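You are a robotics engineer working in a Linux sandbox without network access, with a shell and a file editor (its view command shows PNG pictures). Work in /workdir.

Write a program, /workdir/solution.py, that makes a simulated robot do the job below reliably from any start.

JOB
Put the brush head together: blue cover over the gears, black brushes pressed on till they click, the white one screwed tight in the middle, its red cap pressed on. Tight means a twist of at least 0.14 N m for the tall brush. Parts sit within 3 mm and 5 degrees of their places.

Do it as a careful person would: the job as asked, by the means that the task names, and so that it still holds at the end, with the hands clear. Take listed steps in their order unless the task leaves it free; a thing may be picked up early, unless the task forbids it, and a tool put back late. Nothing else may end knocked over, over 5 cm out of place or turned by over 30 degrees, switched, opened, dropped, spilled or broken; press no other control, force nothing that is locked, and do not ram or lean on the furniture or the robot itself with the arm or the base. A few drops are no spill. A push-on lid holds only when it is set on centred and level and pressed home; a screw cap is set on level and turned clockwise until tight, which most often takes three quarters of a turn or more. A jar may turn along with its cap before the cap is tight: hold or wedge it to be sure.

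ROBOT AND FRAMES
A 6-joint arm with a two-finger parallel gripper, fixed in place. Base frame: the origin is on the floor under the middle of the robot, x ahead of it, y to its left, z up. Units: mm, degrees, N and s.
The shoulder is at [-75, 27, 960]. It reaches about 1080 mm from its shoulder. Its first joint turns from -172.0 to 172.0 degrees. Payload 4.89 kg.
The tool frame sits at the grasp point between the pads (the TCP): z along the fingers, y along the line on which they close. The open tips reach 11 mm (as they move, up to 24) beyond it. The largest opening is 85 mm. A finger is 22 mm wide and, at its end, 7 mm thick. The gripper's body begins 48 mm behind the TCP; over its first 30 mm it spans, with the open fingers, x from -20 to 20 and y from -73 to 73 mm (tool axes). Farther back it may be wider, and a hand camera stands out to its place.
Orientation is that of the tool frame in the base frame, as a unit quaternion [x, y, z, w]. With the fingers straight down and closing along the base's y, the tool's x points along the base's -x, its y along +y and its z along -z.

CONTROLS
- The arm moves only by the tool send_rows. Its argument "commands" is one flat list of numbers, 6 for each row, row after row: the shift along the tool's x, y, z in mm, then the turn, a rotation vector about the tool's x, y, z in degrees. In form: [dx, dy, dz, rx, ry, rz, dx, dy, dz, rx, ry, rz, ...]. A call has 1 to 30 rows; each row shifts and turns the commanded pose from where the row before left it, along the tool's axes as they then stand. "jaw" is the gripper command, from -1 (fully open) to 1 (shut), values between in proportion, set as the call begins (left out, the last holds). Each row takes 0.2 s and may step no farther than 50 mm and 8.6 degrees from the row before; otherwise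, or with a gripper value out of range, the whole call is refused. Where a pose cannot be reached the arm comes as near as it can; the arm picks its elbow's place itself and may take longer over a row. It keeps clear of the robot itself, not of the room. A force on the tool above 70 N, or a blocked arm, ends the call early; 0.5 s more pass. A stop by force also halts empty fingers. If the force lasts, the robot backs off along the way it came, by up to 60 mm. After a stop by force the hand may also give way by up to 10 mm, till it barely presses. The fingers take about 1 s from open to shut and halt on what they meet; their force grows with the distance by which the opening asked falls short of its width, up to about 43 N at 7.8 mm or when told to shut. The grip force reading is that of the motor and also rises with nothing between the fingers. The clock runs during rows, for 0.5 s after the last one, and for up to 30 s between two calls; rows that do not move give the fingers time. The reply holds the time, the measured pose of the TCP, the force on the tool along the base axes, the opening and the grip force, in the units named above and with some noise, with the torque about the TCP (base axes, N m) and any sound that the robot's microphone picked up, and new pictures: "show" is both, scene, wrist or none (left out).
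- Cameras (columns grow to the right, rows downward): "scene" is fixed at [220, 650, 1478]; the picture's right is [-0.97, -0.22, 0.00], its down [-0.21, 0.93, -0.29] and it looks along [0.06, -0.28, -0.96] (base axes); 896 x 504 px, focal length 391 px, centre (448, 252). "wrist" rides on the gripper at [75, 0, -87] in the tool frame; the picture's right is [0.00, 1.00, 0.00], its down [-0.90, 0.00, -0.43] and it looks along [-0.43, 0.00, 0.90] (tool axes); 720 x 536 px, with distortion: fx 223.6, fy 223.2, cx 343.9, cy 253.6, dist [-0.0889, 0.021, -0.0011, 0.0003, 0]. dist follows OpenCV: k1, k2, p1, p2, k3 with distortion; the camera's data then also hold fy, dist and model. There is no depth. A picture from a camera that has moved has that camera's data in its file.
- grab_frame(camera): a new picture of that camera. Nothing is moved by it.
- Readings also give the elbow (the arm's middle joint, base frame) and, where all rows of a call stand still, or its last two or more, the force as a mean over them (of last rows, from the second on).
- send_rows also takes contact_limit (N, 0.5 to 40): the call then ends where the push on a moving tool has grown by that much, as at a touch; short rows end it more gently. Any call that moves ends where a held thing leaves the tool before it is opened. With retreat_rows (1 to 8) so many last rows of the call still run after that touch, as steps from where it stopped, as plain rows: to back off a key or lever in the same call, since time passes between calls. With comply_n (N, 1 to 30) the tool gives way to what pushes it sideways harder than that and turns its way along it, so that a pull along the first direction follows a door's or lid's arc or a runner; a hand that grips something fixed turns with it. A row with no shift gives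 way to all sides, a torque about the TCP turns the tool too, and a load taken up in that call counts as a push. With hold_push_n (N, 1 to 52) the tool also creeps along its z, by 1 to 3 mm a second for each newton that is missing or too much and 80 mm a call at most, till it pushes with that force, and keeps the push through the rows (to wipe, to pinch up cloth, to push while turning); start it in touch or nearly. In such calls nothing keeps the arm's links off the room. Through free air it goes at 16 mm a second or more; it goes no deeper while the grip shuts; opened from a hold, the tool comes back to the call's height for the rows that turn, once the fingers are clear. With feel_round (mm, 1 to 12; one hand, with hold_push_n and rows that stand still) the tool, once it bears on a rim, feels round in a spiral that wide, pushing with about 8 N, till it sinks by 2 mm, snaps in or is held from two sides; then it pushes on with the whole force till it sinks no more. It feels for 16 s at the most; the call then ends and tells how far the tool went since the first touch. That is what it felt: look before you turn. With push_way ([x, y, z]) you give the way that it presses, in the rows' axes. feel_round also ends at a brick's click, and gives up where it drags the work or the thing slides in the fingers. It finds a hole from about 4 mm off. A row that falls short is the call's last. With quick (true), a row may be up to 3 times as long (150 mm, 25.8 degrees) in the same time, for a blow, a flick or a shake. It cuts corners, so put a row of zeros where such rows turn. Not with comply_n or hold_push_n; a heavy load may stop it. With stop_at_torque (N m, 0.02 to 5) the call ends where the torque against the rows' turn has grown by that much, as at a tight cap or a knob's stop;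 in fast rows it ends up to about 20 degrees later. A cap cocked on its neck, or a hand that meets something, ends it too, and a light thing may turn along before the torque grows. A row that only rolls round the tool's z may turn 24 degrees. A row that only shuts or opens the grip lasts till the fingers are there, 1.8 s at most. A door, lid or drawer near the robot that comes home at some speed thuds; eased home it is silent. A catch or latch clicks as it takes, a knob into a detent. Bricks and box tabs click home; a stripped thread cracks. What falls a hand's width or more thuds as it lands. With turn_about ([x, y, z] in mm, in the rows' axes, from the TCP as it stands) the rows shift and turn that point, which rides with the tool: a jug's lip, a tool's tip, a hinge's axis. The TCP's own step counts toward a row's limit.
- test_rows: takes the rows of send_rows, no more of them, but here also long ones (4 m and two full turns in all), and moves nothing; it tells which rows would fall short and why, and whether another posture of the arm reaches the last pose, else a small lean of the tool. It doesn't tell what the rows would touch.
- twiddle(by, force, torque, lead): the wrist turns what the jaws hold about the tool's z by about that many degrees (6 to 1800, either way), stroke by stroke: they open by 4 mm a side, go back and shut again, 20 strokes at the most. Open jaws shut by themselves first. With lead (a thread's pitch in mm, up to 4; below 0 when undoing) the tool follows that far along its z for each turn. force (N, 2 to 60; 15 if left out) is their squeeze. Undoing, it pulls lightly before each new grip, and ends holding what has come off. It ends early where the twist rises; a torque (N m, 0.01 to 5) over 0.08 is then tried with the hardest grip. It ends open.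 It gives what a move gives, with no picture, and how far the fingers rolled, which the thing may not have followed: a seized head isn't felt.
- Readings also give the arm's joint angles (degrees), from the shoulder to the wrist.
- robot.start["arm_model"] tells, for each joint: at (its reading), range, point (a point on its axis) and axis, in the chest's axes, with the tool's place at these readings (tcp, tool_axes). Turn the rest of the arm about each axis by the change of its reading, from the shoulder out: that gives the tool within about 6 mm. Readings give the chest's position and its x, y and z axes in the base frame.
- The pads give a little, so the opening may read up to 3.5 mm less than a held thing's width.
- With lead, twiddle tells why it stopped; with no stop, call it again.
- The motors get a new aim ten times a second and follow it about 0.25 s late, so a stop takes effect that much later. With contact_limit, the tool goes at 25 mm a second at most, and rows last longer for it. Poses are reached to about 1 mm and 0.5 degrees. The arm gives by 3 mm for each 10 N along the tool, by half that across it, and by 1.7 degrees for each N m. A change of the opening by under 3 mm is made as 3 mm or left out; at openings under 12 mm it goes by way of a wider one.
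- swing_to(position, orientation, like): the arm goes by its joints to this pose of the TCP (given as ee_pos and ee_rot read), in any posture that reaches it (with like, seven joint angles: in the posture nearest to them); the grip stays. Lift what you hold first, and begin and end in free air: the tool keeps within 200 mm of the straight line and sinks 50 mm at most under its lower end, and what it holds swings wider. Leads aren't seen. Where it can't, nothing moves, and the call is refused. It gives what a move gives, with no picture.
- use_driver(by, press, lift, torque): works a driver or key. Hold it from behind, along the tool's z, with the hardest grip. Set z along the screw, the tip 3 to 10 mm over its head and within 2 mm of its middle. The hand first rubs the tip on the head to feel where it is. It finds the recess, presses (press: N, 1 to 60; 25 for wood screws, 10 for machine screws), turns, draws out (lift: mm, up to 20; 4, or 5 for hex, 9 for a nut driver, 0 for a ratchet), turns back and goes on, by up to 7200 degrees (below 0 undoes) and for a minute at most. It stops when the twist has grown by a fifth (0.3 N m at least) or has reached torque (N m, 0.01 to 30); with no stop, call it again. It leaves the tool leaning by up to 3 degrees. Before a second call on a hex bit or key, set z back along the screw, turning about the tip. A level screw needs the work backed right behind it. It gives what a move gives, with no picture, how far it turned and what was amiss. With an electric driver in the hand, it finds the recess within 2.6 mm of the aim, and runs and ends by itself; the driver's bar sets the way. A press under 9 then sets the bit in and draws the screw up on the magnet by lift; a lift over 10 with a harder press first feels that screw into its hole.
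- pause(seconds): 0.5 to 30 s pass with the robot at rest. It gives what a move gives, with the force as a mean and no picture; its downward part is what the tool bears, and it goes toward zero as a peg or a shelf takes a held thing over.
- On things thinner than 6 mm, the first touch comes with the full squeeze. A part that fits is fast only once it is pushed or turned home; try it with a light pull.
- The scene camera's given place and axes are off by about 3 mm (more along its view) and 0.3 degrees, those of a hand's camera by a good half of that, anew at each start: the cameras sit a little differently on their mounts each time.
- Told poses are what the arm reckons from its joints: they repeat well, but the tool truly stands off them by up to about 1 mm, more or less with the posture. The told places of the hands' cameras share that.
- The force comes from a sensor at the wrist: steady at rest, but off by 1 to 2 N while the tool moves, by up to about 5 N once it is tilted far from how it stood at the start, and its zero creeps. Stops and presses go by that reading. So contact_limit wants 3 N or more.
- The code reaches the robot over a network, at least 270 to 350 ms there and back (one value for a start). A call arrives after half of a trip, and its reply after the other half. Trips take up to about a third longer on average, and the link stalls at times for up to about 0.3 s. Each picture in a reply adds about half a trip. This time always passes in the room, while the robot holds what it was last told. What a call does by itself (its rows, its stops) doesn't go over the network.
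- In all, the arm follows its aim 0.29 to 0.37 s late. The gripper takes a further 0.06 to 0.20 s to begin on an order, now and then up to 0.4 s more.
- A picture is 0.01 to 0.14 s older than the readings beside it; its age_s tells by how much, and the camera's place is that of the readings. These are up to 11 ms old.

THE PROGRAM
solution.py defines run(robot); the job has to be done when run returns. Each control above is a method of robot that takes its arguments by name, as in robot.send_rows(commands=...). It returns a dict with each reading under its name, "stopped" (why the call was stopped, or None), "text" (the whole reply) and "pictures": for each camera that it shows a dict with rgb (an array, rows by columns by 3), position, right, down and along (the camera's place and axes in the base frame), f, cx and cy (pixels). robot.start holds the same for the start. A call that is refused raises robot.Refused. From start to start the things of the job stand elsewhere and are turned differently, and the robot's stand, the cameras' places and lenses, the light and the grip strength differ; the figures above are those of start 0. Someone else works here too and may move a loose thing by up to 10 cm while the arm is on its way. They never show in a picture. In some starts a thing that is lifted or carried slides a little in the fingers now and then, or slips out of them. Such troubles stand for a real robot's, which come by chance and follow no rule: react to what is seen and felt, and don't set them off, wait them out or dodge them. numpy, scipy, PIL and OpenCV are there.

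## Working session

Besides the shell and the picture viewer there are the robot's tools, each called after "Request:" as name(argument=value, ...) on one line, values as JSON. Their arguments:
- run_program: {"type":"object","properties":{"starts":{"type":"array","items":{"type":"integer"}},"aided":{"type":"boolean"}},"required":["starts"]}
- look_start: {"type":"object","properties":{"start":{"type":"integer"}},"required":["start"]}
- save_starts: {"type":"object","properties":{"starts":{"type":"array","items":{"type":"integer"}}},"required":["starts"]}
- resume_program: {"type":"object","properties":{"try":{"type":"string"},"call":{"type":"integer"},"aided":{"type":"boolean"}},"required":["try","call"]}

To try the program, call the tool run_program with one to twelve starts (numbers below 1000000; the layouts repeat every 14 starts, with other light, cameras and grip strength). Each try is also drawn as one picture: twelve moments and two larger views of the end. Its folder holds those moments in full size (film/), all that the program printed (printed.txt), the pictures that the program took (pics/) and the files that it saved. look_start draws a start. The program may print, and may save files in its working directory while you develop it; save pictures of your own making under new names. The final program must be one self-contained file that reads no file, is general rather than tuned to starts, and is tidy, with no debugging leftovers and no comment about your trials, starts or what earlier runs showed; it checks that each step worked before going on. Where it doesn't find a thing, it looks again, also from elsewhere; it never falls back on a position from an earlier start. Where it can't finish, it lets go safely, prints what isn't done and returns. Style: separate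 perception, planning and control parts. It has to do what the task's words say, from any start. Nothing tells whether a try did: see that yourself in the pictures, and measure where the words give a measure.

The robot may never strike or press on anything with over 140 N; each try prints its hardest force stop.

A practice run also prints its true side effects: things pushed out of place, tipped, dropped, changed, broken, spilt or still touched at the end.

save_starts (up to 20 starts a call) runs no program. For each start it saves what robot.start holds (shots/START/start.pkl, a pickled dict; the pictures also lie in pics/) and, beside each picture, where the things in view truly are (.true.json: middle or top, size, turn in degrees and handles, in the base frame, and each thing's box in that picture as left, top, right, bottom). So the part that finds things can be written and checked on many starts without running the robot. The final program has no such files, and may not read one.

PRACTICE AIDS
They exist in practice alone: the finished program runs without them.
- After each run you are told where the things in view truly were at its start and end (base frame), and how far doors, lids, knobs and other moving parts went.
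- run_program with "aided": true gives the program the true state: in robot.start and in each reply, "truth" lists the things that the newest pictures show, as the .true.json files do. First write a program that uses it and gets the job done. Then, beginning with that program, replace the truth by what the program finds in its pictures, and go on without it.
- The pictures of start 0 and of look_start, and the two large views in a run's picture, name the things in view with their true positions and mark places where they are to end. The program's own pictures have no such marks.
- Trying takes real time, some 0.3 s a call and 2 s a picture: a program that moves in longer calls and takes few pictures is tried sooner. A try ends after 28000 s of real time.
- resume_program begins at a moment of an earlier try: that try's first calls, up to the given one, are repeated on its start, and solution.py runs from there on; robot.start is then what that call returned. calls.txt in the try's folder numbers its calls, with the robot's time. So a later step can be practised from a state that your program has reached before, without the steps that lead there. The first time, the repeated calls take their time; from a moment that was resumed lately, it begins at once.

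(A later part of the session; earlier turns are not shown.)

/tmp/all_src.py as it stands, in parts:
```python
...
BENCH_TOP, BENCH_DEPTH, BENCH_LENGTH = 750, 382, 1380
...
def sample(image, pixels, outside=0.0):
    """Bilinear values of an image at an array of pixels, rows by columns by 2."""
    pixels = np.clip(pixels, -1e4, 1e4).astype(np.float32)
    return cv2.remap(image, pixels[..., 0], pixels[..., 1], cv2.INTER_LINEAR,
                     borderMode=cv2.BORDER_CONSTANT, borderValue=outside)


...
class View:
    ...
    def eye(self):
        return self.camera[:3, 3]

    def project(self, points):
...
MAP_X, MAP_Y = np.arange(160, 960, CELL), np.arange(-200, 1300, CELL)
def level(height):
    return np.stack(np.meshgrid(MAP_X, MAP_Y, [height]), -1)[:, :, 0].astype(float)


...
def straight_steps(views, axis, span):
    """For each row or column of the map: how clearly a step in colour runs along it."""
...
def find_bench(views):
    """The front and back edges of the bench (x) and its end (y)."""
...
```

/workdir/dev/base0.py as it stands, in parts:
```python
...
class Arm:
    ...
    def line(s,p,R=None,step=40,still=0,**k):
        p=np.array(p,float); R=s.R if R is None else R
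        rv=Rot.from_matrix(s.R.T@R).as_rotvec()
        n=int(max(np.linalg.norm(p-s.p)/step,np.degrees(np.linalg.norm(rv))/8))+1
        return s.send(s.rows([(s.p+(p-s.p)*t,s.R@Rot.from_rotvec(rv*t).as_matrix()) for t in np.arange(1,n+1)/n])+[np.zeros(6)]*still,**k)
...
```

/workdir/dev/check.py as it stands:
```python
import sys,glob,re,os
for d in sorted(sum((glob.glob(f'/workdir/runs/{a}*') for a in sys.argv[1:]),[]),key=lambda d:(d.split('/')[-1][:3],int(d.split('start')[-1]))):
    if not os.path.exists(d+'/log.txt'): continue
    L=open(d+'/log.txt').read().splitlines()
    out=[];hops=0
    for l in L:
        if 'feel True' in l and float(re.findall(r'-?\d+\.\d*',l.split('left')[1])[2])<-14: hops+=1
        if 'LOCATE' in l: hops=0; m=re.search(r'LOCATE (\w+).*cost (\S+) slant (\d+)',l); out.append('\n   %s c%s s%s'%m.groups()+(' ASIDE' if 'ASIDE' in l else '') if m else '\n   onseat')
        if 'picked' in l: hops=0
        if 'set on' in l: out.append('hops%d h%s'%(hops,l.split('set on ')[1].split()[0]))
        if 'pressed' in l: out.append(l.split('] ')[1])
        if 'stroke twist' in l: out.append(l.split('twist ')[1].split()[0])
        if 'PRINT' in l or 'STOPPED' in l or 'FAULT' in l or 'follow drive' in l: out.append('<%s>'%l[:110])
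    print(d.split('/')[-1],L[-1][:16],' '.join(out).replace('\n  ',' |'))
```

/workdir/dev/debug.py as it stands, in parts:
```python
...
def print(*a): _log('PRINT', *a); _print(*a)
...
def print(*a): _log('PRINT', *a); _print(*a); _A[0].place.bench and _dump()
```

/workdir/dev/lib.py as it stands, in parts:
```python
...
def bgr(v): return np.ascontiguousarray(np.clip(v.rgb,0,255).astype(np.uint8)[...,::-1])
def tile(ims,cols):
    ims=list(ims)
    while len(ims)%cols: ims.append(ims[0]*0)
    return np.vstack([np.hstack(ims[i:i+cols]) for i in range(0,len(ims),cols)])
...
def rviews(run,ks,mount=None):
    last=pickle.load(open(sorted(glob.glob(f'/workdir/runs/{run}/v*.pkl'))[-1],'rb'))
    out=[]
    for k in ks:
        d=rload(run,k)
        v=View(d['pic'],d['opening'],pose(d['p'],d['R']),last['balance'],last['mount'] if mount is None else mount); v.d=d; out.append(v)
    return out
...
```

Request:
run_program(starts=[33,34,35,38,41,44], aided=true)

```text
start 33: the program ran to its end; ended at 1099 s after 449 calls; force stops 0; side effects: none; picture: runs/021_start33/film.png
truly, at the start (base frame, mm): brush drive middle [543.0, 613.0, 786.0], turned 18.0 degrees; gear cover middle [415.0, 847.0, 774.0], turned -175.0 degrees; short brush middle [598.0, 396.0, 777.0], turned 164.0 degrees; short brush middle [334.0, 559.0, 777.0], turned 165.0 degrees; short brush middle [347.0, 375.0, 777.0], turned -59.0 degrees; short brush middle [600.0, 276.0, 780.0], turned 54.0 degrees; tall brush middle [482.0, 368.0, 786.0], turned -26.0 degrees; bumper cap middle [378.0, 275.0, 768.0], turned -174.0 degrees; cutlery burnisher power switch middle [830.0, 9.0, 935.0], turned to 90.0 degrees (shut 0.0, open 90.0)
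truly, at the end (base frame, mm): brush drive middle [543.0, 613.0, 786.0], turned 18.0 degrees; gear cover middle [544.0, 613.0, 795.0], turned -162.0 degrees; short brush middle [515.0, 559.0, 864.0], turned 66.0 degrees; short brush middle [597.0, 586.0, 864.0], turned -117.0 degrees; short brush middle [570.0, 667.0, 864.0], turned -124.0 degrees; short brush middle [488.0, 640.0, 864.0], turned -1.0 degrees; tall brush middle [543.0, 613.0, 888.0], turned 168.0 degrees; bumper cap middle [543.0, 613.0, 986.0], turned -109.0 degrees; brush head brush board middle [470.0, 365.0, 762.0], turned -90.0 degrees
truly, parts that move: cutlery burnisher power switch turns from 0 (shut) to 90 (open) degrees: 90 at the start, 90 to 90 on the way, 90 at the end; cutlery burnisher lid turns from 0 (shut) to 83 (open) degrees: -0 at the start, -0 to -0 on the way, -0 at the end
blue cover: it slipped out of the fingers
black brush: it slipped out of the fingers
red cap: it slipped out of the fingers
The brush head is assembled.

start 34: the program ran to its end; ended at 1388 s after 558 calls; force stops 0; side effects: bh cap on the floor; bh short0 was dropped, not set down; bh tall was dropped, not set down; picture: runs/021_start34/film.png
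truly, at the start (base frame, mm): brush drive middle [520.0, 672.0, 786.0], turned 8.0 degrees; gear cover middle [431.0, 943.0, 779.0], turned -134.0 degrees; short brush middle [374.0, 417.0, 785.0], turned -34.0 degrees; short brush middle [596.0, 462.0, 777.0], turned -71.0 degrees; short brush middle [386.0, 591.0, 776.0], turned 70.0 degrees; short brush middle [555.0, 241.0, 777.0], turned 22.0 degrees; tall brush middle [477.0, 453.0, 856.0], turned 158.0 degrees; bumper cap middle [334.0, 666.0, 762.0], turned 19.0 degrees; brush head brush board middle [454.0, 423.0, 762.0], turned -90.0 degrees
truly, at the end (base frame, mm): brush drive middle [520.0, 671.0, 786.0], turned 8.0 degrees; gear cover middle [519.0, 672.0, 795.0], turned -83.0 degrees; short brush middle [557.0, 720.0, 864.0], turned 50.0 degrees; short brush middle [471.0, 708.0, 864.0], turned 47.0 degrees; short brush middle [483.0, 623.0, 864.0], turned 56.0 degrees; short brush middle [568.0, 634.0, 864.0], turned -3.0 degrees; tall brush middle [520.0, 671.0, 888.0], turned -88.0 degrees; brush head brush board middle [454.0, 423.0, 762.0], turned -89.0 degrees
truly, parts that move: cutlery burnisher power switch turns from 0 (shut) to 90 (open) degrees: 90 at the start, 90 to 90 on the way, 90 at the end; cutlery burnisher lid turns from 0 (shut) to 83 (open) degrees: -0 at the start, -0 to -0 on the way, -0 at the end; table spoon drawer slides from 0 (shut) to 361 (open) mm: 0 at the start, 0 to 0 on the way, 0 at the end
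blue cover: it slipped out of the fingers
black brush: it slipped out of the fingers
black brush: it slipped out of the fingers
white brush: it slipped out of the fingers
red cap: it slipped out of the fingers
red cap: none is in sight and within reach; giving up
Not done: red cap is not mounted

start 35: the program ran to its end; ended at 859 s after 369 calls; force stops 0; side effects: none; picture: runs/021_start35/film.png
truly, at the start (base frame, mm): brush drive middle [498.0, 607.0, 786.0], turned -80.0 degrees; gear cover middle [425.0, 867.0, 778.0], turned -4.0 degrees; short brush middle [477.0, 361.0, 784.0], turned -150.0 degrees; short brush middle [390.0, 210.0, 780.0], turned 26.0 degrees; short brush middle [611.0, 287.0, 777.0], turned 166.0 degrees; short brush middle [315.0, 285.0, 777.0], turned -152.0 degrees; tall brush middle [604.0, 447.0, 782.0], turned 66.0 degrees; bumper cap middle [558.0, 199.0, 762.0], turned -108.0 degrees; brush head brush board middle [470.0, 365.0, 762.0], turned -90.0 degrees
truly, at the end (base frame, mm): brush drive middle [498.0, 607.0, 786.0], turned -80.0 degrees; gear cover middle [498.0, 606.0, 795.0], turned 10.0 degrees; short brush middle [533.0, 656.0, 864.0], turned 99.0 degrees; short brush middle [548.0, 572.0, 864.0], turned 10.0 degrees; short brush middle [464.0, 557.0, 864.0], turned -167.0 degrees; short brush middle [449.0, 641.0, 864.0], turned -76.0 degrees; tall brush middle [613.0, 472.0, 778.0], turned 55.0 degrees; bumper cap middle [558.0, 199.0, 762.0], turned -108.0 degrees; brush head brush board middle [470.0, 365.0, 762.0], turned -90.0 degrees
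truly, parts that move: cutlery burnisher power switch turns from 0 (shut) to 90 (open) degrees: 90 at the start, 90 to 90 on the way, 90 at the end; cutlery burnisher lid turns from 0 (shut) to 83 (open) degrees: -0 at the start, -0 to -0 on the way, -0 at the end
black brush: it slipped out of the fingers
black brush: it slipped out of the fingers
white brush: none is in sight and within reach; giving up
Not done: white brush is not mounted; red cap is not mounted

start 38: the program ran to its end; ended at 1332 s after 529 calls; force stops 0; side effects: none; picture: runs/021_start38/film.png
truly, at the start (base frame, mm): brush drive middle [580.0, 660.0, 786.0], turned -90.0 degrees; gear cover middle [528.0, 849.0, 776.0], turned 98.0 degrees; short brush middle [458.0, 541.0, 778.0], turned 112.0 degrees; short brush middle [430.0, 394.0, 777.0], turned 27.0 degrees; short brush middle [407.0, 625.0, 777.0], turned -118.0 degrees; short brush middle [698.0, 311.0, 776.0], turned 48.0 degrees; tall brush middle [741.0, 486.0, 778.0], turned -146.0 degrees; bumper cap middle [488.0, 238.0, 762.0], turned -136.0 degrees
truly, at the end (base frame, mm): brush drive middle [580.0, 660.0, 786.0], turned -90.0 degrees; gear cover middle [580.0, 660.0, 795.0], turned 90.0 degrees; short brush middle [537.0, 617.0, 864.0], turned 61.0 degrees; short brush middle [537.0, 703.0, 864.0], turned -148.0 degrees; short brush middle [623.0, 703.0, 864.0], turned 138.0 degrees; short brush middle [623.0, 617.0, 864.0], turned 153.0 degrees; tall brush middle [580.0, 660.0, 888.0], turned -1.0 degrees; bumper cap middle [580.0, 660.0, 986.0], turned 13.0 degrees; brush head brush board middle [570.0, 415.0, 762.0], turned -90.0 degrees
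truly, parts that move: cutlery burnisher lid turns from 0 (shut) to 83 (open) degrees: -0 at the start, -0 to -0 on the way, -0 at the end; cutlery burnisher power switch turns from 0 (shut) to 90 (open) degrees: 90 at the start, 90 to 90 on the way, 90 at the end
black brush: it slipped out of the fingers
black brush: it slipped out of the fingers
red cap: it slipped out of the fingers
red cap: it slipped out of the fingers
The brush head is assembled.

start 41: the program ran to its end; ended at 1376 s after 565 calls; force stops 0; side effects: bh cap on the floor; picture: runs/021_start41/film.png
truly, at the start (base frame, mm): brush drive middle [644.0, 703.0, 786.0], turned -95.0 degrees; gear cover middle [464.0, 918.0, 777.0], turned 175.0 degrees; short brush middle [652.0, 247.0, 777.0], turned -177.0 degrees; short brush middle [728.0, 435.0, 776.0], turned -113.0 degrees; short brush middle [493.0, 717.0, 777.0], turned 81.0 degrees; short brush middle [521.0, 283.0, 777.0], turned 92.0 degrees; tall brush middle [436.0, 482.0, 778.0], turned -32.0 degrees; bumper cap middle [725.0, 536.0, 762.0], turned 12.0 degrees; brush head brush board middle [570.0, 465.0, 762.0], turned -90.0 degrees
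truly, at the end (base frame, mm): brush drive middle [644.0, 703.0, 786.0], turned -96.0 degrees; gear cover middle [644.0, 702.0, 795.0], turned 175.0 degrees; short brush middle [606.0, 750.0, 864.0], turned -100.0 degrees; short brush middle [683.0, 656.0, 864.0], turned 84.0 degrees; short brush middle [691.0, 741.0, 864.0], turned -70.0 degrees; short brush middle [597.0, 664.0, 864.0], turned -166.0 degrees; tall brush middle [644.0, 703.0, 888.0], turned -172.0 degrees; brush head brush board middle [570.0, 465.0, 762.0], turned -90.0 degrees
truly, parts that move: cutlery burnisher lid turns from 0 (shut) to 83 (open) degrees: -0 at the start, -0 to -0 on the way, -0 at the end; table spoon drawer slides from 0 (shut) to 361 (open) mm: 0 at the start, 0 to 0 on the way, 0 at the end
black brush: it slipped out of the fingers
black brush: it is not where it was
black brush: it slipped out of the fingers
black brush: it slipped out of the fingers
red cap: it slipped out of the fingers
red cap: none is in sight and within reach; giving up
Not done: red cap is not mounted

start 44: the program ran to its end; ended at 901 s after 360 calls; force stops 0; side effects: none; picture: runs/021_start44/film.png
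truly, at the start (base frame, mm): brush drive middle [480.0, 660.0, 786.0], turned -90.0 degrees; gear cover middle [412.0, 919.0, 778.0], turned -90.0 degrees; short brush middle [542.0, 509.0, 785.0], turned -139.0 degrees; short brush middle [486.0, 341.0, 784.0], turned -16.0 degrees; short brush middle [340.0, 567.0, 777.0], turned 90.0 degrees; short brush middle [631.0, 344.0, 777.0], turned 42.0 degrees; tall brush middle [332.0, 488.0, 782.0], turned 108.0 degrees; bumper cap middle [445.0, 487.0, 770.0], turned -37.0 degrees; brush head brush board middle [470.0, 415.0, 762.0], turned -90.0 degrees
truly, at the end (base frame, mm): brush drive middle [480.0, 660.0, 786.0], turned -90.0 degrees; gear cover middle [480.0, 660.0, 795.0], turned -90.0 degrees; short brush middle [523.0, 617.0, 864.0], turned 146.0 degrees; short brush middle [523.0, 703.0, 864.0], turned -109.0 degrees; short brush middle [437.0, 703.0, 864.0], turned -98.0 degrees; short brush middle [631.0, 344.0, 777.0], turned 42.0 degrees; tall brush middle [332.0, 488.0, 782.0], turned 108.0 degrees; bumper cap middle [445.0, 487.0, 770.0], turned -37.0 degrees; brush head brush board middle [470.0, 415.0, 762.0], turned -90.0 degrees
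truly, parts that move: cutlery burnisher power switch turns from 0 (shut) to 90 (open) degrees: 90 at the start, 90 to 90 on the way, 90 at the end; cutlery burnisher lid turns from 0 (shut) to 83 (open) degrees: -0 at the start, -0 to -0 on the way, -0 at the end
black brush: the fingers did not get hold of it
black brush: the fingers did not get hold of it
black brush: the fingers did not get hold of it
black brush: the fingers did not get hold of it
black brush: the fingers did not get hold of it
black brush: it slipped out of the fingers
black brush: none is in sight and within reach; giving up
Not done: black brush is not mounted; white brush is not mounted; red cap is not mounted
```

```bash
cd /workdir; python dev/check.py 021 | sed 's/pressed True/ok/g; s/\[ *[0-9]* #[0-9]* /[/g; s/PRINT //g; s/it slipped out of the fingers/SLIP/g' | cut -c1-1900
```

```text
021_start33 [p77]   | blue c2.5 s0 <[p12] FAULT drop blue cover share 0.22 [441.6 799.3 854.7]> <[p12] blue cover: SLIP>  | blue c2.2 s0 hops0 h0.0  | black c0.9 s55 hops0 h0.9 ok  | black c1.0 s55 hops0 h0.6 ok  | black c2.8 s55 hops0 h0.9 ok  | black c2.2 s55 <[p42] FAULT drop black brush share 0.35 [561.8 452.3 895.1]> <[p42] black brush: SLIP>  | black c5.0 s65 hops0 h1.1 ok  | white c5.6 s78 hops1 h2.7 0.04 0.02 0.02 0.04 0.03 0.03 0.03 0.03 0.17 0.29 0.27  | red c4.9 s30 <[p67] FAULT drop red cap share 0.26 [418.6 358.5 902.7]> <[p67] red cap: SLIP>  | red c5.5 s45 hops0 h2.0 ok <[p77] The brush head is assembled.>
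021_start34 [p113]  | blue c3.7 s24 <[p12] FAULT drop blue cover share 0.15 [443.4 906.4 849.7]> <[p12] blue cover: SLIP>  | blue c3.4 s24 hops0 h-0.0  | black c2.0 s55 <[p25] FAULT drop black brush share 0.31 [430.9 508.6 967.4]> <[p25] black brush: SLIP>  | black c1.3 s55 <[p37] STOPPED stopped in row 9: the held thing left the tool; the commanded pose is now the measured> <[p37] black brush: SLIP>  | black c1.2 s55 hops0 h0.9 ok  | black c1.7 s65 hops0 h0.2 ok  | black c1.2 s90 ASIDE  | black c1.9 s55 hops0 h0.5 ok  | black c1.3 s90 ASIDE  | black c2.4 s55 hops0 h0.0 ok  | white c2.6 s78 <[p70] FAULT drop white brush share 0.46 [541.8 491.4 999.8]> <[p70] white brush: SLIP>  | white c1.2 s90 ASIDE  | white c1.3 s55 hops0 h5.2 0.03 0.04 0.03 0.03 0.02 0.03 0.03 0.02 0.16 0.18 0.21 0.27 0.29  | red c5.8 s30 <[p86] FAULT drop red cap share 0.31 [387.1 666.1 906.5]> <[p86] red cap: SLIP> <[p113] red cap: none is in sight and within reach; giving up> <[p113] Not done: red cap is not mounted>
021_start35 [p89]   | blue c2.2 s0 hops0 h0.1  | black c4.8 s55 <[p26] FAULT drop black brush share 0.41 [500.1 482.2 904.9]> <[p26] black brush: SLIP>  | black c1.6 s55 hops0 h0.9 ok  | black c5.9 s55 hops0 h0.5 ok  | black c1.0 s55 hops0 h0.7 ok  | black c1.2 s90 ASIDE  | black c1.5 s55 <[p57] FAULT drop black brush share 0.90 [478.2 531.4 918.4]> <[p57] black brush: SLIP>  | black c0.9 s45 hops0 h0.5 ok <[p89] white brush: none is in sight and within reach; giving up> <[p89] Not done: white brush is not mounted; red cap is not mounted>
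021_start38 [p93]   | blue c3.2 s12 hops0 h-0.4  | black c2.6 s55 hops0 h0.8 ok  | black c3.7 s78 hops0 h2.5 ok  | black c6.6 s78 hops0 h1.9 ok  | black c1.2 s90 ASIDE  | black c1.6 s55 <[p39] STOPPED stopped in row 12: the held thing left the tool; the commanded pose is now the measure> <[p39] black brush: SLIP>  | black c0.8 s55 <[p45] FAULT drop black brush share 0.75 [578.7 553.5 903.7]> <[p45] black brush: SLIP>  | black c5.6 s55 hops0 h-0.0 ok  | white c3.0 s90 ASIDE  | white c1.4 s55 hops0 h3.8 0.03 0.04 0.03 0.04 0.03 0.03 0.05 0.04 0.12 0.28 0.28  | red c5.6 s30 <[p66] FAULT drop red cap share 0.11 [494.7 276.8 850.3]> <[p66] red cap: SLIP>  | red c5.6 s30 <[p79] STOPPED stopped in row 6: the held thing left the tool; the commanded pose is now the measured> <[p79] red cap: SLIP>  | red c4.2 s135 ASIDE  | red c5.3 s45 hops0 h2.7 ok <[p93] The brush head is assembled.>
021_start41 [p108]  | blue c2.9 s12 hops0 h-0.1  | black c0.9 s55 <[p19] FAULT drop black brush share 0.63 [623.  561.5 890.2]> <[p19] black brush: SLIP>  | black c1.2 s90 ASIDE  | black c2.2 s55 hops0 h1.1 ok  | black c3.5 s90 <[p33] black brush: it is not where it was>  | black c1.6 s65 <[p36] FAULT drop black brush share 0.32 [591.2 403.5 890.8]> <[p36] black brush: SLIP>  | black c1.0 s55 hops0 h0.1 ok  | black c1.3 s90 ASIDE  | black c0.9 s55 <[p56] FAULT drop black brush share 0.54 [683.2 529.9 883.6]> <[p56] black brush: SLIP>  | black c1.8 s55 hops0 h1.0 ok  | black c1.7 s90 ASIDE  | black c1.5 s55 hops0 h0.7 ok  | white c0.8 s55 hops0 h4.4 -0.03 0.03 0.05 0.03 0.02 0.02 0.03 0.04 0.05 0.03 0.04 0.17 0.17 0.21 0.24 0.25  | red c5.7 s30 <[p81] FAULT drop red cap share 0.23 [732.2 585.2 907. ]> <[p81] red cap: SLIP> <[p108] red cap: none is in sight and within reach; giving up> <[p108] Not done: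 red cap is not mounted>
021_start44 [p84]   | blue c2.7 s12 hops0 h0.8  | black c3.6 s55 hops0 h1.7 ok  | black c2.0 s90 ASIDE <[p30] black brush: the fingers did not get hold of it>  | black c2.3 s90 ASIDE <[p33] black brush: the fingers did not get hold of it>  | black c2.3 s90 ASIDE  | black c1.7 s55 hops0 h1.6 ok  | black c2.5 s90 ASIDE <[p44] black brush: the fingers did not get hold of it>  | black c2.8 s90 ASIDE <[p47] black brush: the fingers did not get hold of it>  | black c2.9 s90 ASIDE <[p50] black brush: the fingers did not get hold of it>  | black c3.3 s115 ASIDE  | black c1.5 s55 <[p56] FAULT drop black brush share 0.79 [ 477.3  624.8 1050.4]> <[p56] black brush: SLIP>  | black c0.8 s45 hops0 h1.4 ok <[p84] black brush: none is in sight and within reach; giving up> <[p84] Not done: black brush is not mounted; white brush is not mounted; red cap is not mounted>
```

```bash
cd /workdir && awk '/pressed/{n++} n>=3' runs/021_start44/log.txt | grep -v "nudge" | cut -c1-170 | head -60; ls runs/021_start44/state* runs/021_start35/state*
```

```text
[ 814 #325 p70] pressed True
[ 837 #339 p76] note 6 2 white [331.9 488.2 781.1] ax[93 35  7] s0.75 | red c [444.4 487.2 767.8] ax[   1    5 -100] s0.90
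[ 854 #344 p78] note 2 2 red c [444.6 486.  772.2] ax[  3  -6 100] s0.85
[ 884 #357 p84] note 6 2 white [331.4 488.1 781.3] ax[93 35  8] s0.75 | red c [444.7 486.9 770.4] ax[ -2  -6 100] s0.89
[ 884 #357 p84] PRINT black brush: none is in sight and within reach; giving up
[ 896 #358 p84]   feel False left [-0.1  0.1  0. ] F [ 1.4 -0.5  0.6]
[ 901 #360 p84] PRINT Not done: black brush is not mounted; white brush is not mounted; red cap is not mounted
runs/021_start35/state0084.pkl
runs/021_start35/state0267.pkl
runs/021_start35/state0366.pkl
runs/021_start35/state0369.pkl
runs/021_start44/state0119.pkl
runs/021_start44/state0131.pkl
runs/021_start44/state0204.pkl
runs/021_start44/state0216.pkl
runs/021_start44/state0227.pkl
runs/021_start44/state0262.pkl
runs/021_start44/state0357.pkl
runs/021_start44/state0360.pkl
```

```bash
cd /workdir && grep -v "nudge\|hold s\|unloaded" runs/021_start44/log.txt | cut -c1-230 | sed -n '1,200p' | grep -v "feel False" | tail -62
```

```text
[ 224 #85 p27]   feel True left [-0.3 -1.1 -6.7] F [-1.3 -0.9  1.2]
[ 226 #86 p27] set on 1.7 q [ 60.3  49.9  73.9 160.6 136.   44.3]
[ 238 #91 p27]   feel True left [-0.1  0.2 -9.7] F [-0.1 -0.9  0.9]
[ 254 #100 p27] heard: snap
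[ 268 #108 p27] pressed True
[ 277 #113 p29] note 2 4 black [339.1 567.8 775.8] ax[100   1   0] s0.77 | white [331.7 488.5 780.4] ax[93 35  7] s0.78 | red c [444.7 487.  770.3] ax[ -3  -1 100] s0.81
[ 277 #113 p29] LOCATE black [339.1 567.8 775.8] ax[100   1   0] s0.77 cost 2.0 slant 90 lean 0 open 37 ASIDE [297.  582.  776.7]
[ 296 #118 p30]   feel True left [ -0.6  -0.5 -26.7] F [-0.1  0.2  0.5]
[ 298 #119 p30] PRINT black brush: the fingers did not get hold of it
[ 306 #124 p32] note 2 4 black [339.2 568.9 774.5] ax[100  -2  -1] s0.77 | white [331.5 488.6 780.4] ax[93 35  7] s0.78 | red c [444.3 487.3 770.8] ax[  2  -3 100] s0.85
[ 306 #124 p32] LOCATE black [339.2 568.9 774.5] ax[100  -2  -1] s0.77 cost 2.3 slant 90 lean 1 open 37 ASIDE [297.  582.  776.7]
[ 336 #130 p33]   feel True left [ -0.3  -0.5 -26. ] F [ 0.3 -0.5  1.7]
[ 338 #131 p33] PRINT black brush: the fingers did not get hold of it
[ 346 #136 p35] note 2 4 black [339.9 569.  774.6] ax[100  -2  -1] s0.72 | white [332.2 488.6 780.4] ax[93 35  7] s0.80
[ 346 #136 p35] LOCATE black [339.9 569.  774.6] ax[100  -2  -1] s0.72 cost 2.3 slant 90 lean 12 open 67 ASIDE [297.  582.  776.7]
[ 368 #144 p36] picked 54.0
[ 378 #146 p36]   feel True left [  0.3  -0.1 -26.6] F [-0.1 -0.8  0.5]
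[ 390 #153 p38] note 2 4 black [292.9 586.8 775.9] ax[-86 -51  -2] s0.77 | black [541.8 508.9 784.3] ax[ 65 -76   0] s0.77 | white [331.6 488.5 780. ] ax[94 35  7] s0.79
[ 390 #153 p38] LOCATE black [292.9 586.8 775.9] ax[-86 -51  -2] s0.77 cost 1.7 slant 55 lean 36 open 44 
[ 416 #161 p39] picked 21.6
[ 439 #171 p41]   feel True left [ 0.2  1.2 -6.6] F [0.9 0.1 1.9]
[ 440 #172 p41] set on 1.6 q [ 39.2  37.5  97.9 175.4  48.9 -38.8]
[ 452 #177 p41]   feel True left [-0.1 -0.6 -9.7] F [ 1.5 -0.2  1.6]
[ 466 #185 p41] heard: snap
[ 479 #193 p41] pressed True
[ 490 #198 p43] note 2 3 black [542.2 508.9 783.7] ax[ 66 -75  -1] s0.80 | red c [444.8 486.9 769.8] ax[ -4   6 100] s0.84
[ 490 #198 p43] LOCATE black [542.2 508.9 783.7] ax[ 66 -75  -1] s0.80 cost 2.5 slant 90 lean 12 open 37 ASIDE [332.  652.  776.7]
[ 509 #203 p44]   feel True left [  3.4   3.6 -25.6] F [ 1.  -0.2  2.7]
[ 510 #204 p44] PRINT black brush: the fingers did not get hold of it
[ 520 #209 p46] note 2 3 black [542.2 508.8 783.7] ax[ 65 -76  -2] s0.81 | white [332.7 488.4 782. ] ax[93 35  8] s0.71 | red c [445.1 487.2 770.7] ax[  1  -3 100] s0.87
[ 520 #209 p46] LOCATE black [542.2 508.8 783.7] ax[ 65 -76  -2] s0.81 cost 2.8 slant 90 lean 1 open 37 ASIDE [332.  652.  776.7]
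[ 541 #215 p47]   feel True left [  0.2  -0.2 -27.5] F [-0.3 -0.3  0.8]
[ 543 #216 p47] PRINT black brush: the fingers did not get hold of it
[ 552 #221 p49] note 2 3 black [542.1 509.5 784. ] ax[ 66 -75  -1] s0.78 | white [332.3 488.8 781.6] ax[93 35  8] s0.71 | red c [444.9 487.4 770.1] ax[ -3   3 100] s0.86
[ 552 #221 p49] LOCATE black [542.1 509.5 784. ] ax[ 66 -75  -1] s0.78 cost 2.9 slant 90 lean 24 open 37 ASIDE [332.  652.  776.7]
[ 571 #226 p50]   feel True left [  7.9   6.5 -24.6] F [ 0.8 -0.9  2. ]
[ 572 #227 p50] PRINT black brush: the fingers did not get hold of it
[ 581 #232 p52] note 2 3 black [542.1 509.6 784.1] ax[ 66 -75  -1] s0.79 | white [332.3 489.  781.5] ax[93 35  8] s0.71 | red c [444.9 487.6 770. ] ax[ -3   3 100] s0.86
[ 581 #232 p52] LOCATE black [542.1 509.6 784.1] ax[ 66 -75  -1] s0.79 cost 3.3 slant 115 lean 27 open 37 ASIDE [332.  652.  776.7]
[ 614 #241 p53] picked 23.6
[ 623 #243 p53]   feel True left [ -0.1  -0.1 -26.3] F [-0.7 -0.1  0.5]
[ 634 #250 p55] note 2 3 black [334.4 647.2 774.7] ax[   0 -100    0] s0.73
[ 634 #250 p55] LOCATE black [334.4 647.2 774.7] ax[   0 -100    0] s0.73 cost 1.5 slant 55 lean 35 open 44 
[ 662 #258 p56] picked 21.6
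[ 668 #259 p56] FAULT drop black brush share 0.79 [ 477.3  624.8 1050.4]
[ 670 #260 p56] heard: thud
[ 674 #262 p56] PRINT black brush: it slipped out of the fingers
[ 688 #271 p59] note 3 2 red c [444.5 487.2 770.5] ax[ -1   1 100] s0.87
[ 720 #284 p65] note 6 3 black [479.5 619.2 862.9] ax[  0   0 100] s0.85 | white [331.6 488.1 781.2] ax[93 35  7] s0.75 | red c [444.4 486.8 770.4] ax[  0  -7 100] s0.90
[ 737 #288 p67] note 2 3 black [479.7 619.7 861.1] ax[  0   0 100] s0.80
[ 737 #288 p67] LOCATE black [479.7 619.7 861.1] ax[  0   0 100] s0.80 cost 0.8 slant 45 lean 45 open 44 
[ 761 #296 p68] picked 21.6
[ 777 #305 p70]   feel True left [-0.2  0.1 -6.4] F [-0.7 -1.   1.5]
[ 778 #306 p70] set on 1.4 q [ 53.7  37.4  91.2 163.  122.5  37.8]
[ 790 #311 p70]   feel True left [-0.6 -0.6 -9.7] F [ 0. -1.  1.]
[ 801 #317 p70] heard: snap
[ 814 #325 p70] pressed True
[ 837 #339 p76] note 6 2 white [331.9 488.2 781.1] ax[93 35  7] s0.75 | red c [444.4 487.2 767.8] ax[   1    5 -100] s0.90
[ 854 #344 p78] note 2 2 red c [444.6 486.  772.2] ax[  3  -6 100] s0.85
[ 884 #357 p84] note 6 2 white [331.4 488.1 781.3] ax[93 35  8] s0.75 | red c [444.7 486.9 770.4] ax[ -2  -6 100] s0.89
[ 884 #357 p84] PRINT black brush: none is in sight and within reach; giving up
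[ 901 #360 p84] PRINT Not done: black brush is not mounted; white brush is not mounted; red cap is not mounted
```

```bash
cd /workdir && cat > /tmp/d1.py <<'EOF'
exec(open('/workdir/dev/lib.py').read())
V=rviews('021_start44',[0,1,2,3,79,80,81,82]); cv2.imwrite('/tmp/a.png',tile([bgr(v)[:390,60:620] for v in V],3))
EOF
python /tmp/d1.py
```

```text
(no output)
```

View /tmp/a.png

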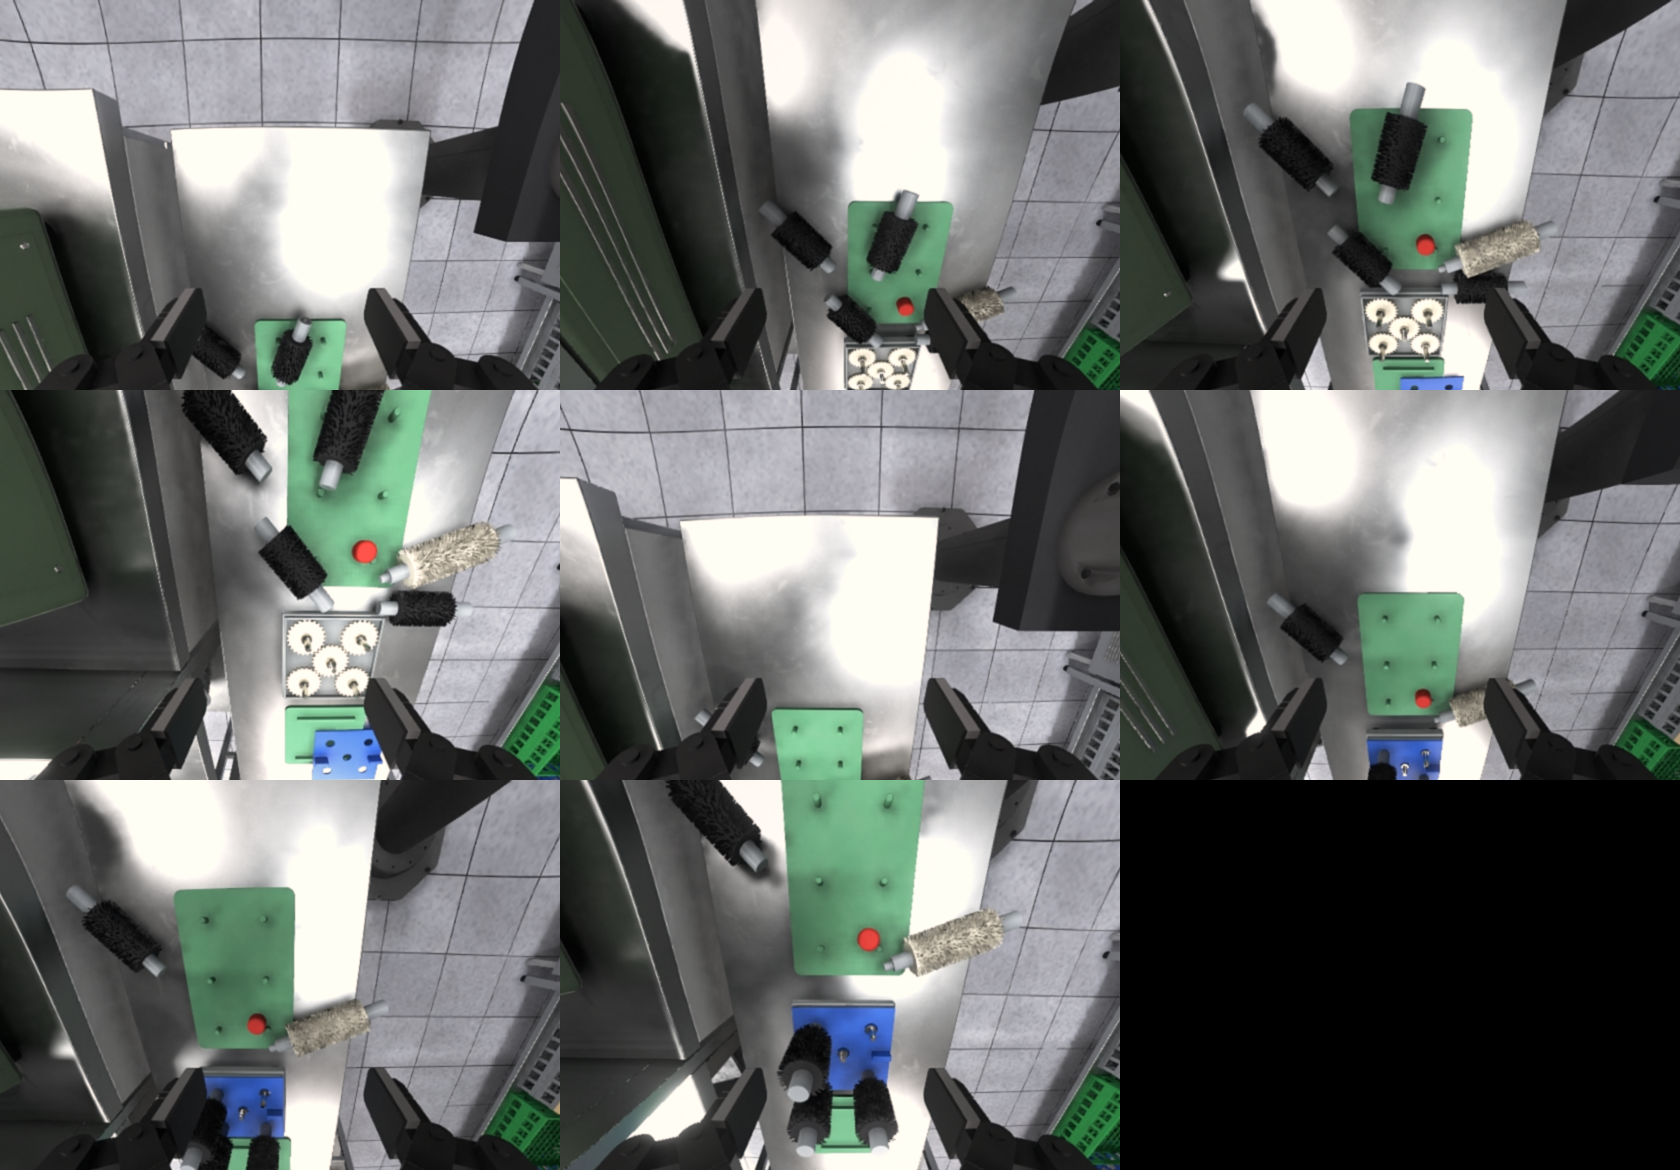

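```bash
cd /workdir && cat > /tmp/d2.py <<'EOF'
exec(open('/workdir/dev/lib.py').read())
runs=[r.split('/')[-1] for r in sorted(glob.glob('/workdir/runs/0*')) if len(glob.glob(r+'/v*.pkl'))>=10 and r.split('/')[-1][:3] not in('016','019','020')]
out={}
for run in runs:
    V=rviews(run,range(6),np.eye(4)); L=int(run.split('start')[1])%14
    steps=straight_steps(V,1,MAP_Y>0); backs=np.interp(MAP_X+BENCH_DEPTH,MAP_X,steps,right=0); sc=steps*backs
    i=np.argmax(sc); s2=sc*(abs(MAP_X-MAP_X[i])>12); j=np.argmax(s2)
    out[run]=steps
    print(L,run,find_bench(V),'rival %d ratio %.2f'%(MAP_X[j],s2[j]/sc[i]))
pickle.dump(out,open('/tmp/steps.pkl','wb'))
V=rviews('021_start44',range(6),np.eye(4)); ims=[]
for v in V:
    px=v.project(level(BENCH_TOP)); im=(np.clip(sample(v.rgb,px),0,255)*(sample(v.clear,px)>0.5)[...,None]).astype(np.uint8)[...,::-1].copy()
    for x in (207,282,282+382): cv2.line(im,(int((x-160)/4),0),(int((x-160)/4),30),(0,0,255),1)
    ims.append(cv2.resize(im,None,fx=1.5,fy=1.5))
cv2.imwrite('/tmp/a.png',tile(ims,6))
EOF
python /tmp/d2.py | sort -n | cut -c1-110
```

```text
0 014_start14 Bench(front=284.0, back=666.0, end=20.0) rival 348 ratio 0.12
1 014_start15 Bench(front=332.0, back=714.0, end=-76.0) rival 160 ratio 0.23
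1 018_start29 Bench(front=332.0, back=714.0, end=-76.0) rival 160 ratio 0.23
2 013_start2 Bench(front=284.0, back=666.0, end=-28.0) rival 492 ratio 0.06
2 015_start16 Bench(front=284.0, back=666.0, end=-28.0) rival 492 ratio 0.04
2 021_start44 Bench(front=172.0, back=554.0, end=-28.0) rival 280 ratio 0.99
3 014_start17 Bench(front=288.0, back=670.0, end=-28.0) rival 160 ratio 0.16
4 014_start18 Bench(front=384.0, back=766.0, end=-72.0) rival 160 ratio 0.27
4 018_start32 Bench(front=388.0, back=770.0, end=-76.0) rival 160 ratio 0.26
5 014_start19 Bench(front=284.0, back=666.0, end=-80.0) rival 572 ratio 0.15
5 021_start33 Bench(front=284.0, back=666.0, end=-80.0) rival 160 ratio 0.35
6 014_start20 Bench(front=284.0, back=666.0, end=-32.0) rival 160 ratio 0.58
6 021_start34 Bench(front=284.0, back=666.0, end=-32.0) rival 160 ratio 0.26
7 014_start21 Bench(front=284.0, back=666.0, end=-76.0) rival 160 ratio 0.17
7 021_start35 Bench(front=284.0, back=666.0, end=-76.0) rival 160 ratio 0.26
8 017_start22 Bench(front=432.0, back=814.0, end=-76.0) rival 160 ratio 0.31
8 018_start36 Bench(front=436.0, back=818.0, end=-80.0) rival 160 ratio 0.12
9 017_start23 Bench(front=280.0, back=662.0, end=-24.0) rival 160 ratio 0.12
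9 018_start37 Bench(front=284.0, back=666.0, end=-28.0) rival 160 ratio 0.09
10 017_start24 Bench(front=384.0, back=766.0, end=-24.0) rival 488 ratio 0.56
10 021_start38 Bench(front=384.0, back=766.0, end=-28.0) rival 484 ratio 0.19
11 017_start25 Bench(front=384.0, back=766.0, end=-76.0) rival 484 ratio 0.28
11 018_start39 Bench(front=384.0, back=766.0, end=-76.0) rival 484 ratio 0.25
12 017_start26 Bench(front=384.0, back=766.0, end=-24.0) rival 160 ratio 0.13
12 018_start40 Bench(front=384.0, back=766.0, end=-32.0) rival 484 ratio 0.14
13 017_start27 Bench(front=384.0, back=766.0, end=24.0) rival 572 ratio 0.08
13 021_start41 Bench(front=384.0, back=766.0, end=24.0) rival 160 ratio 0.13
```

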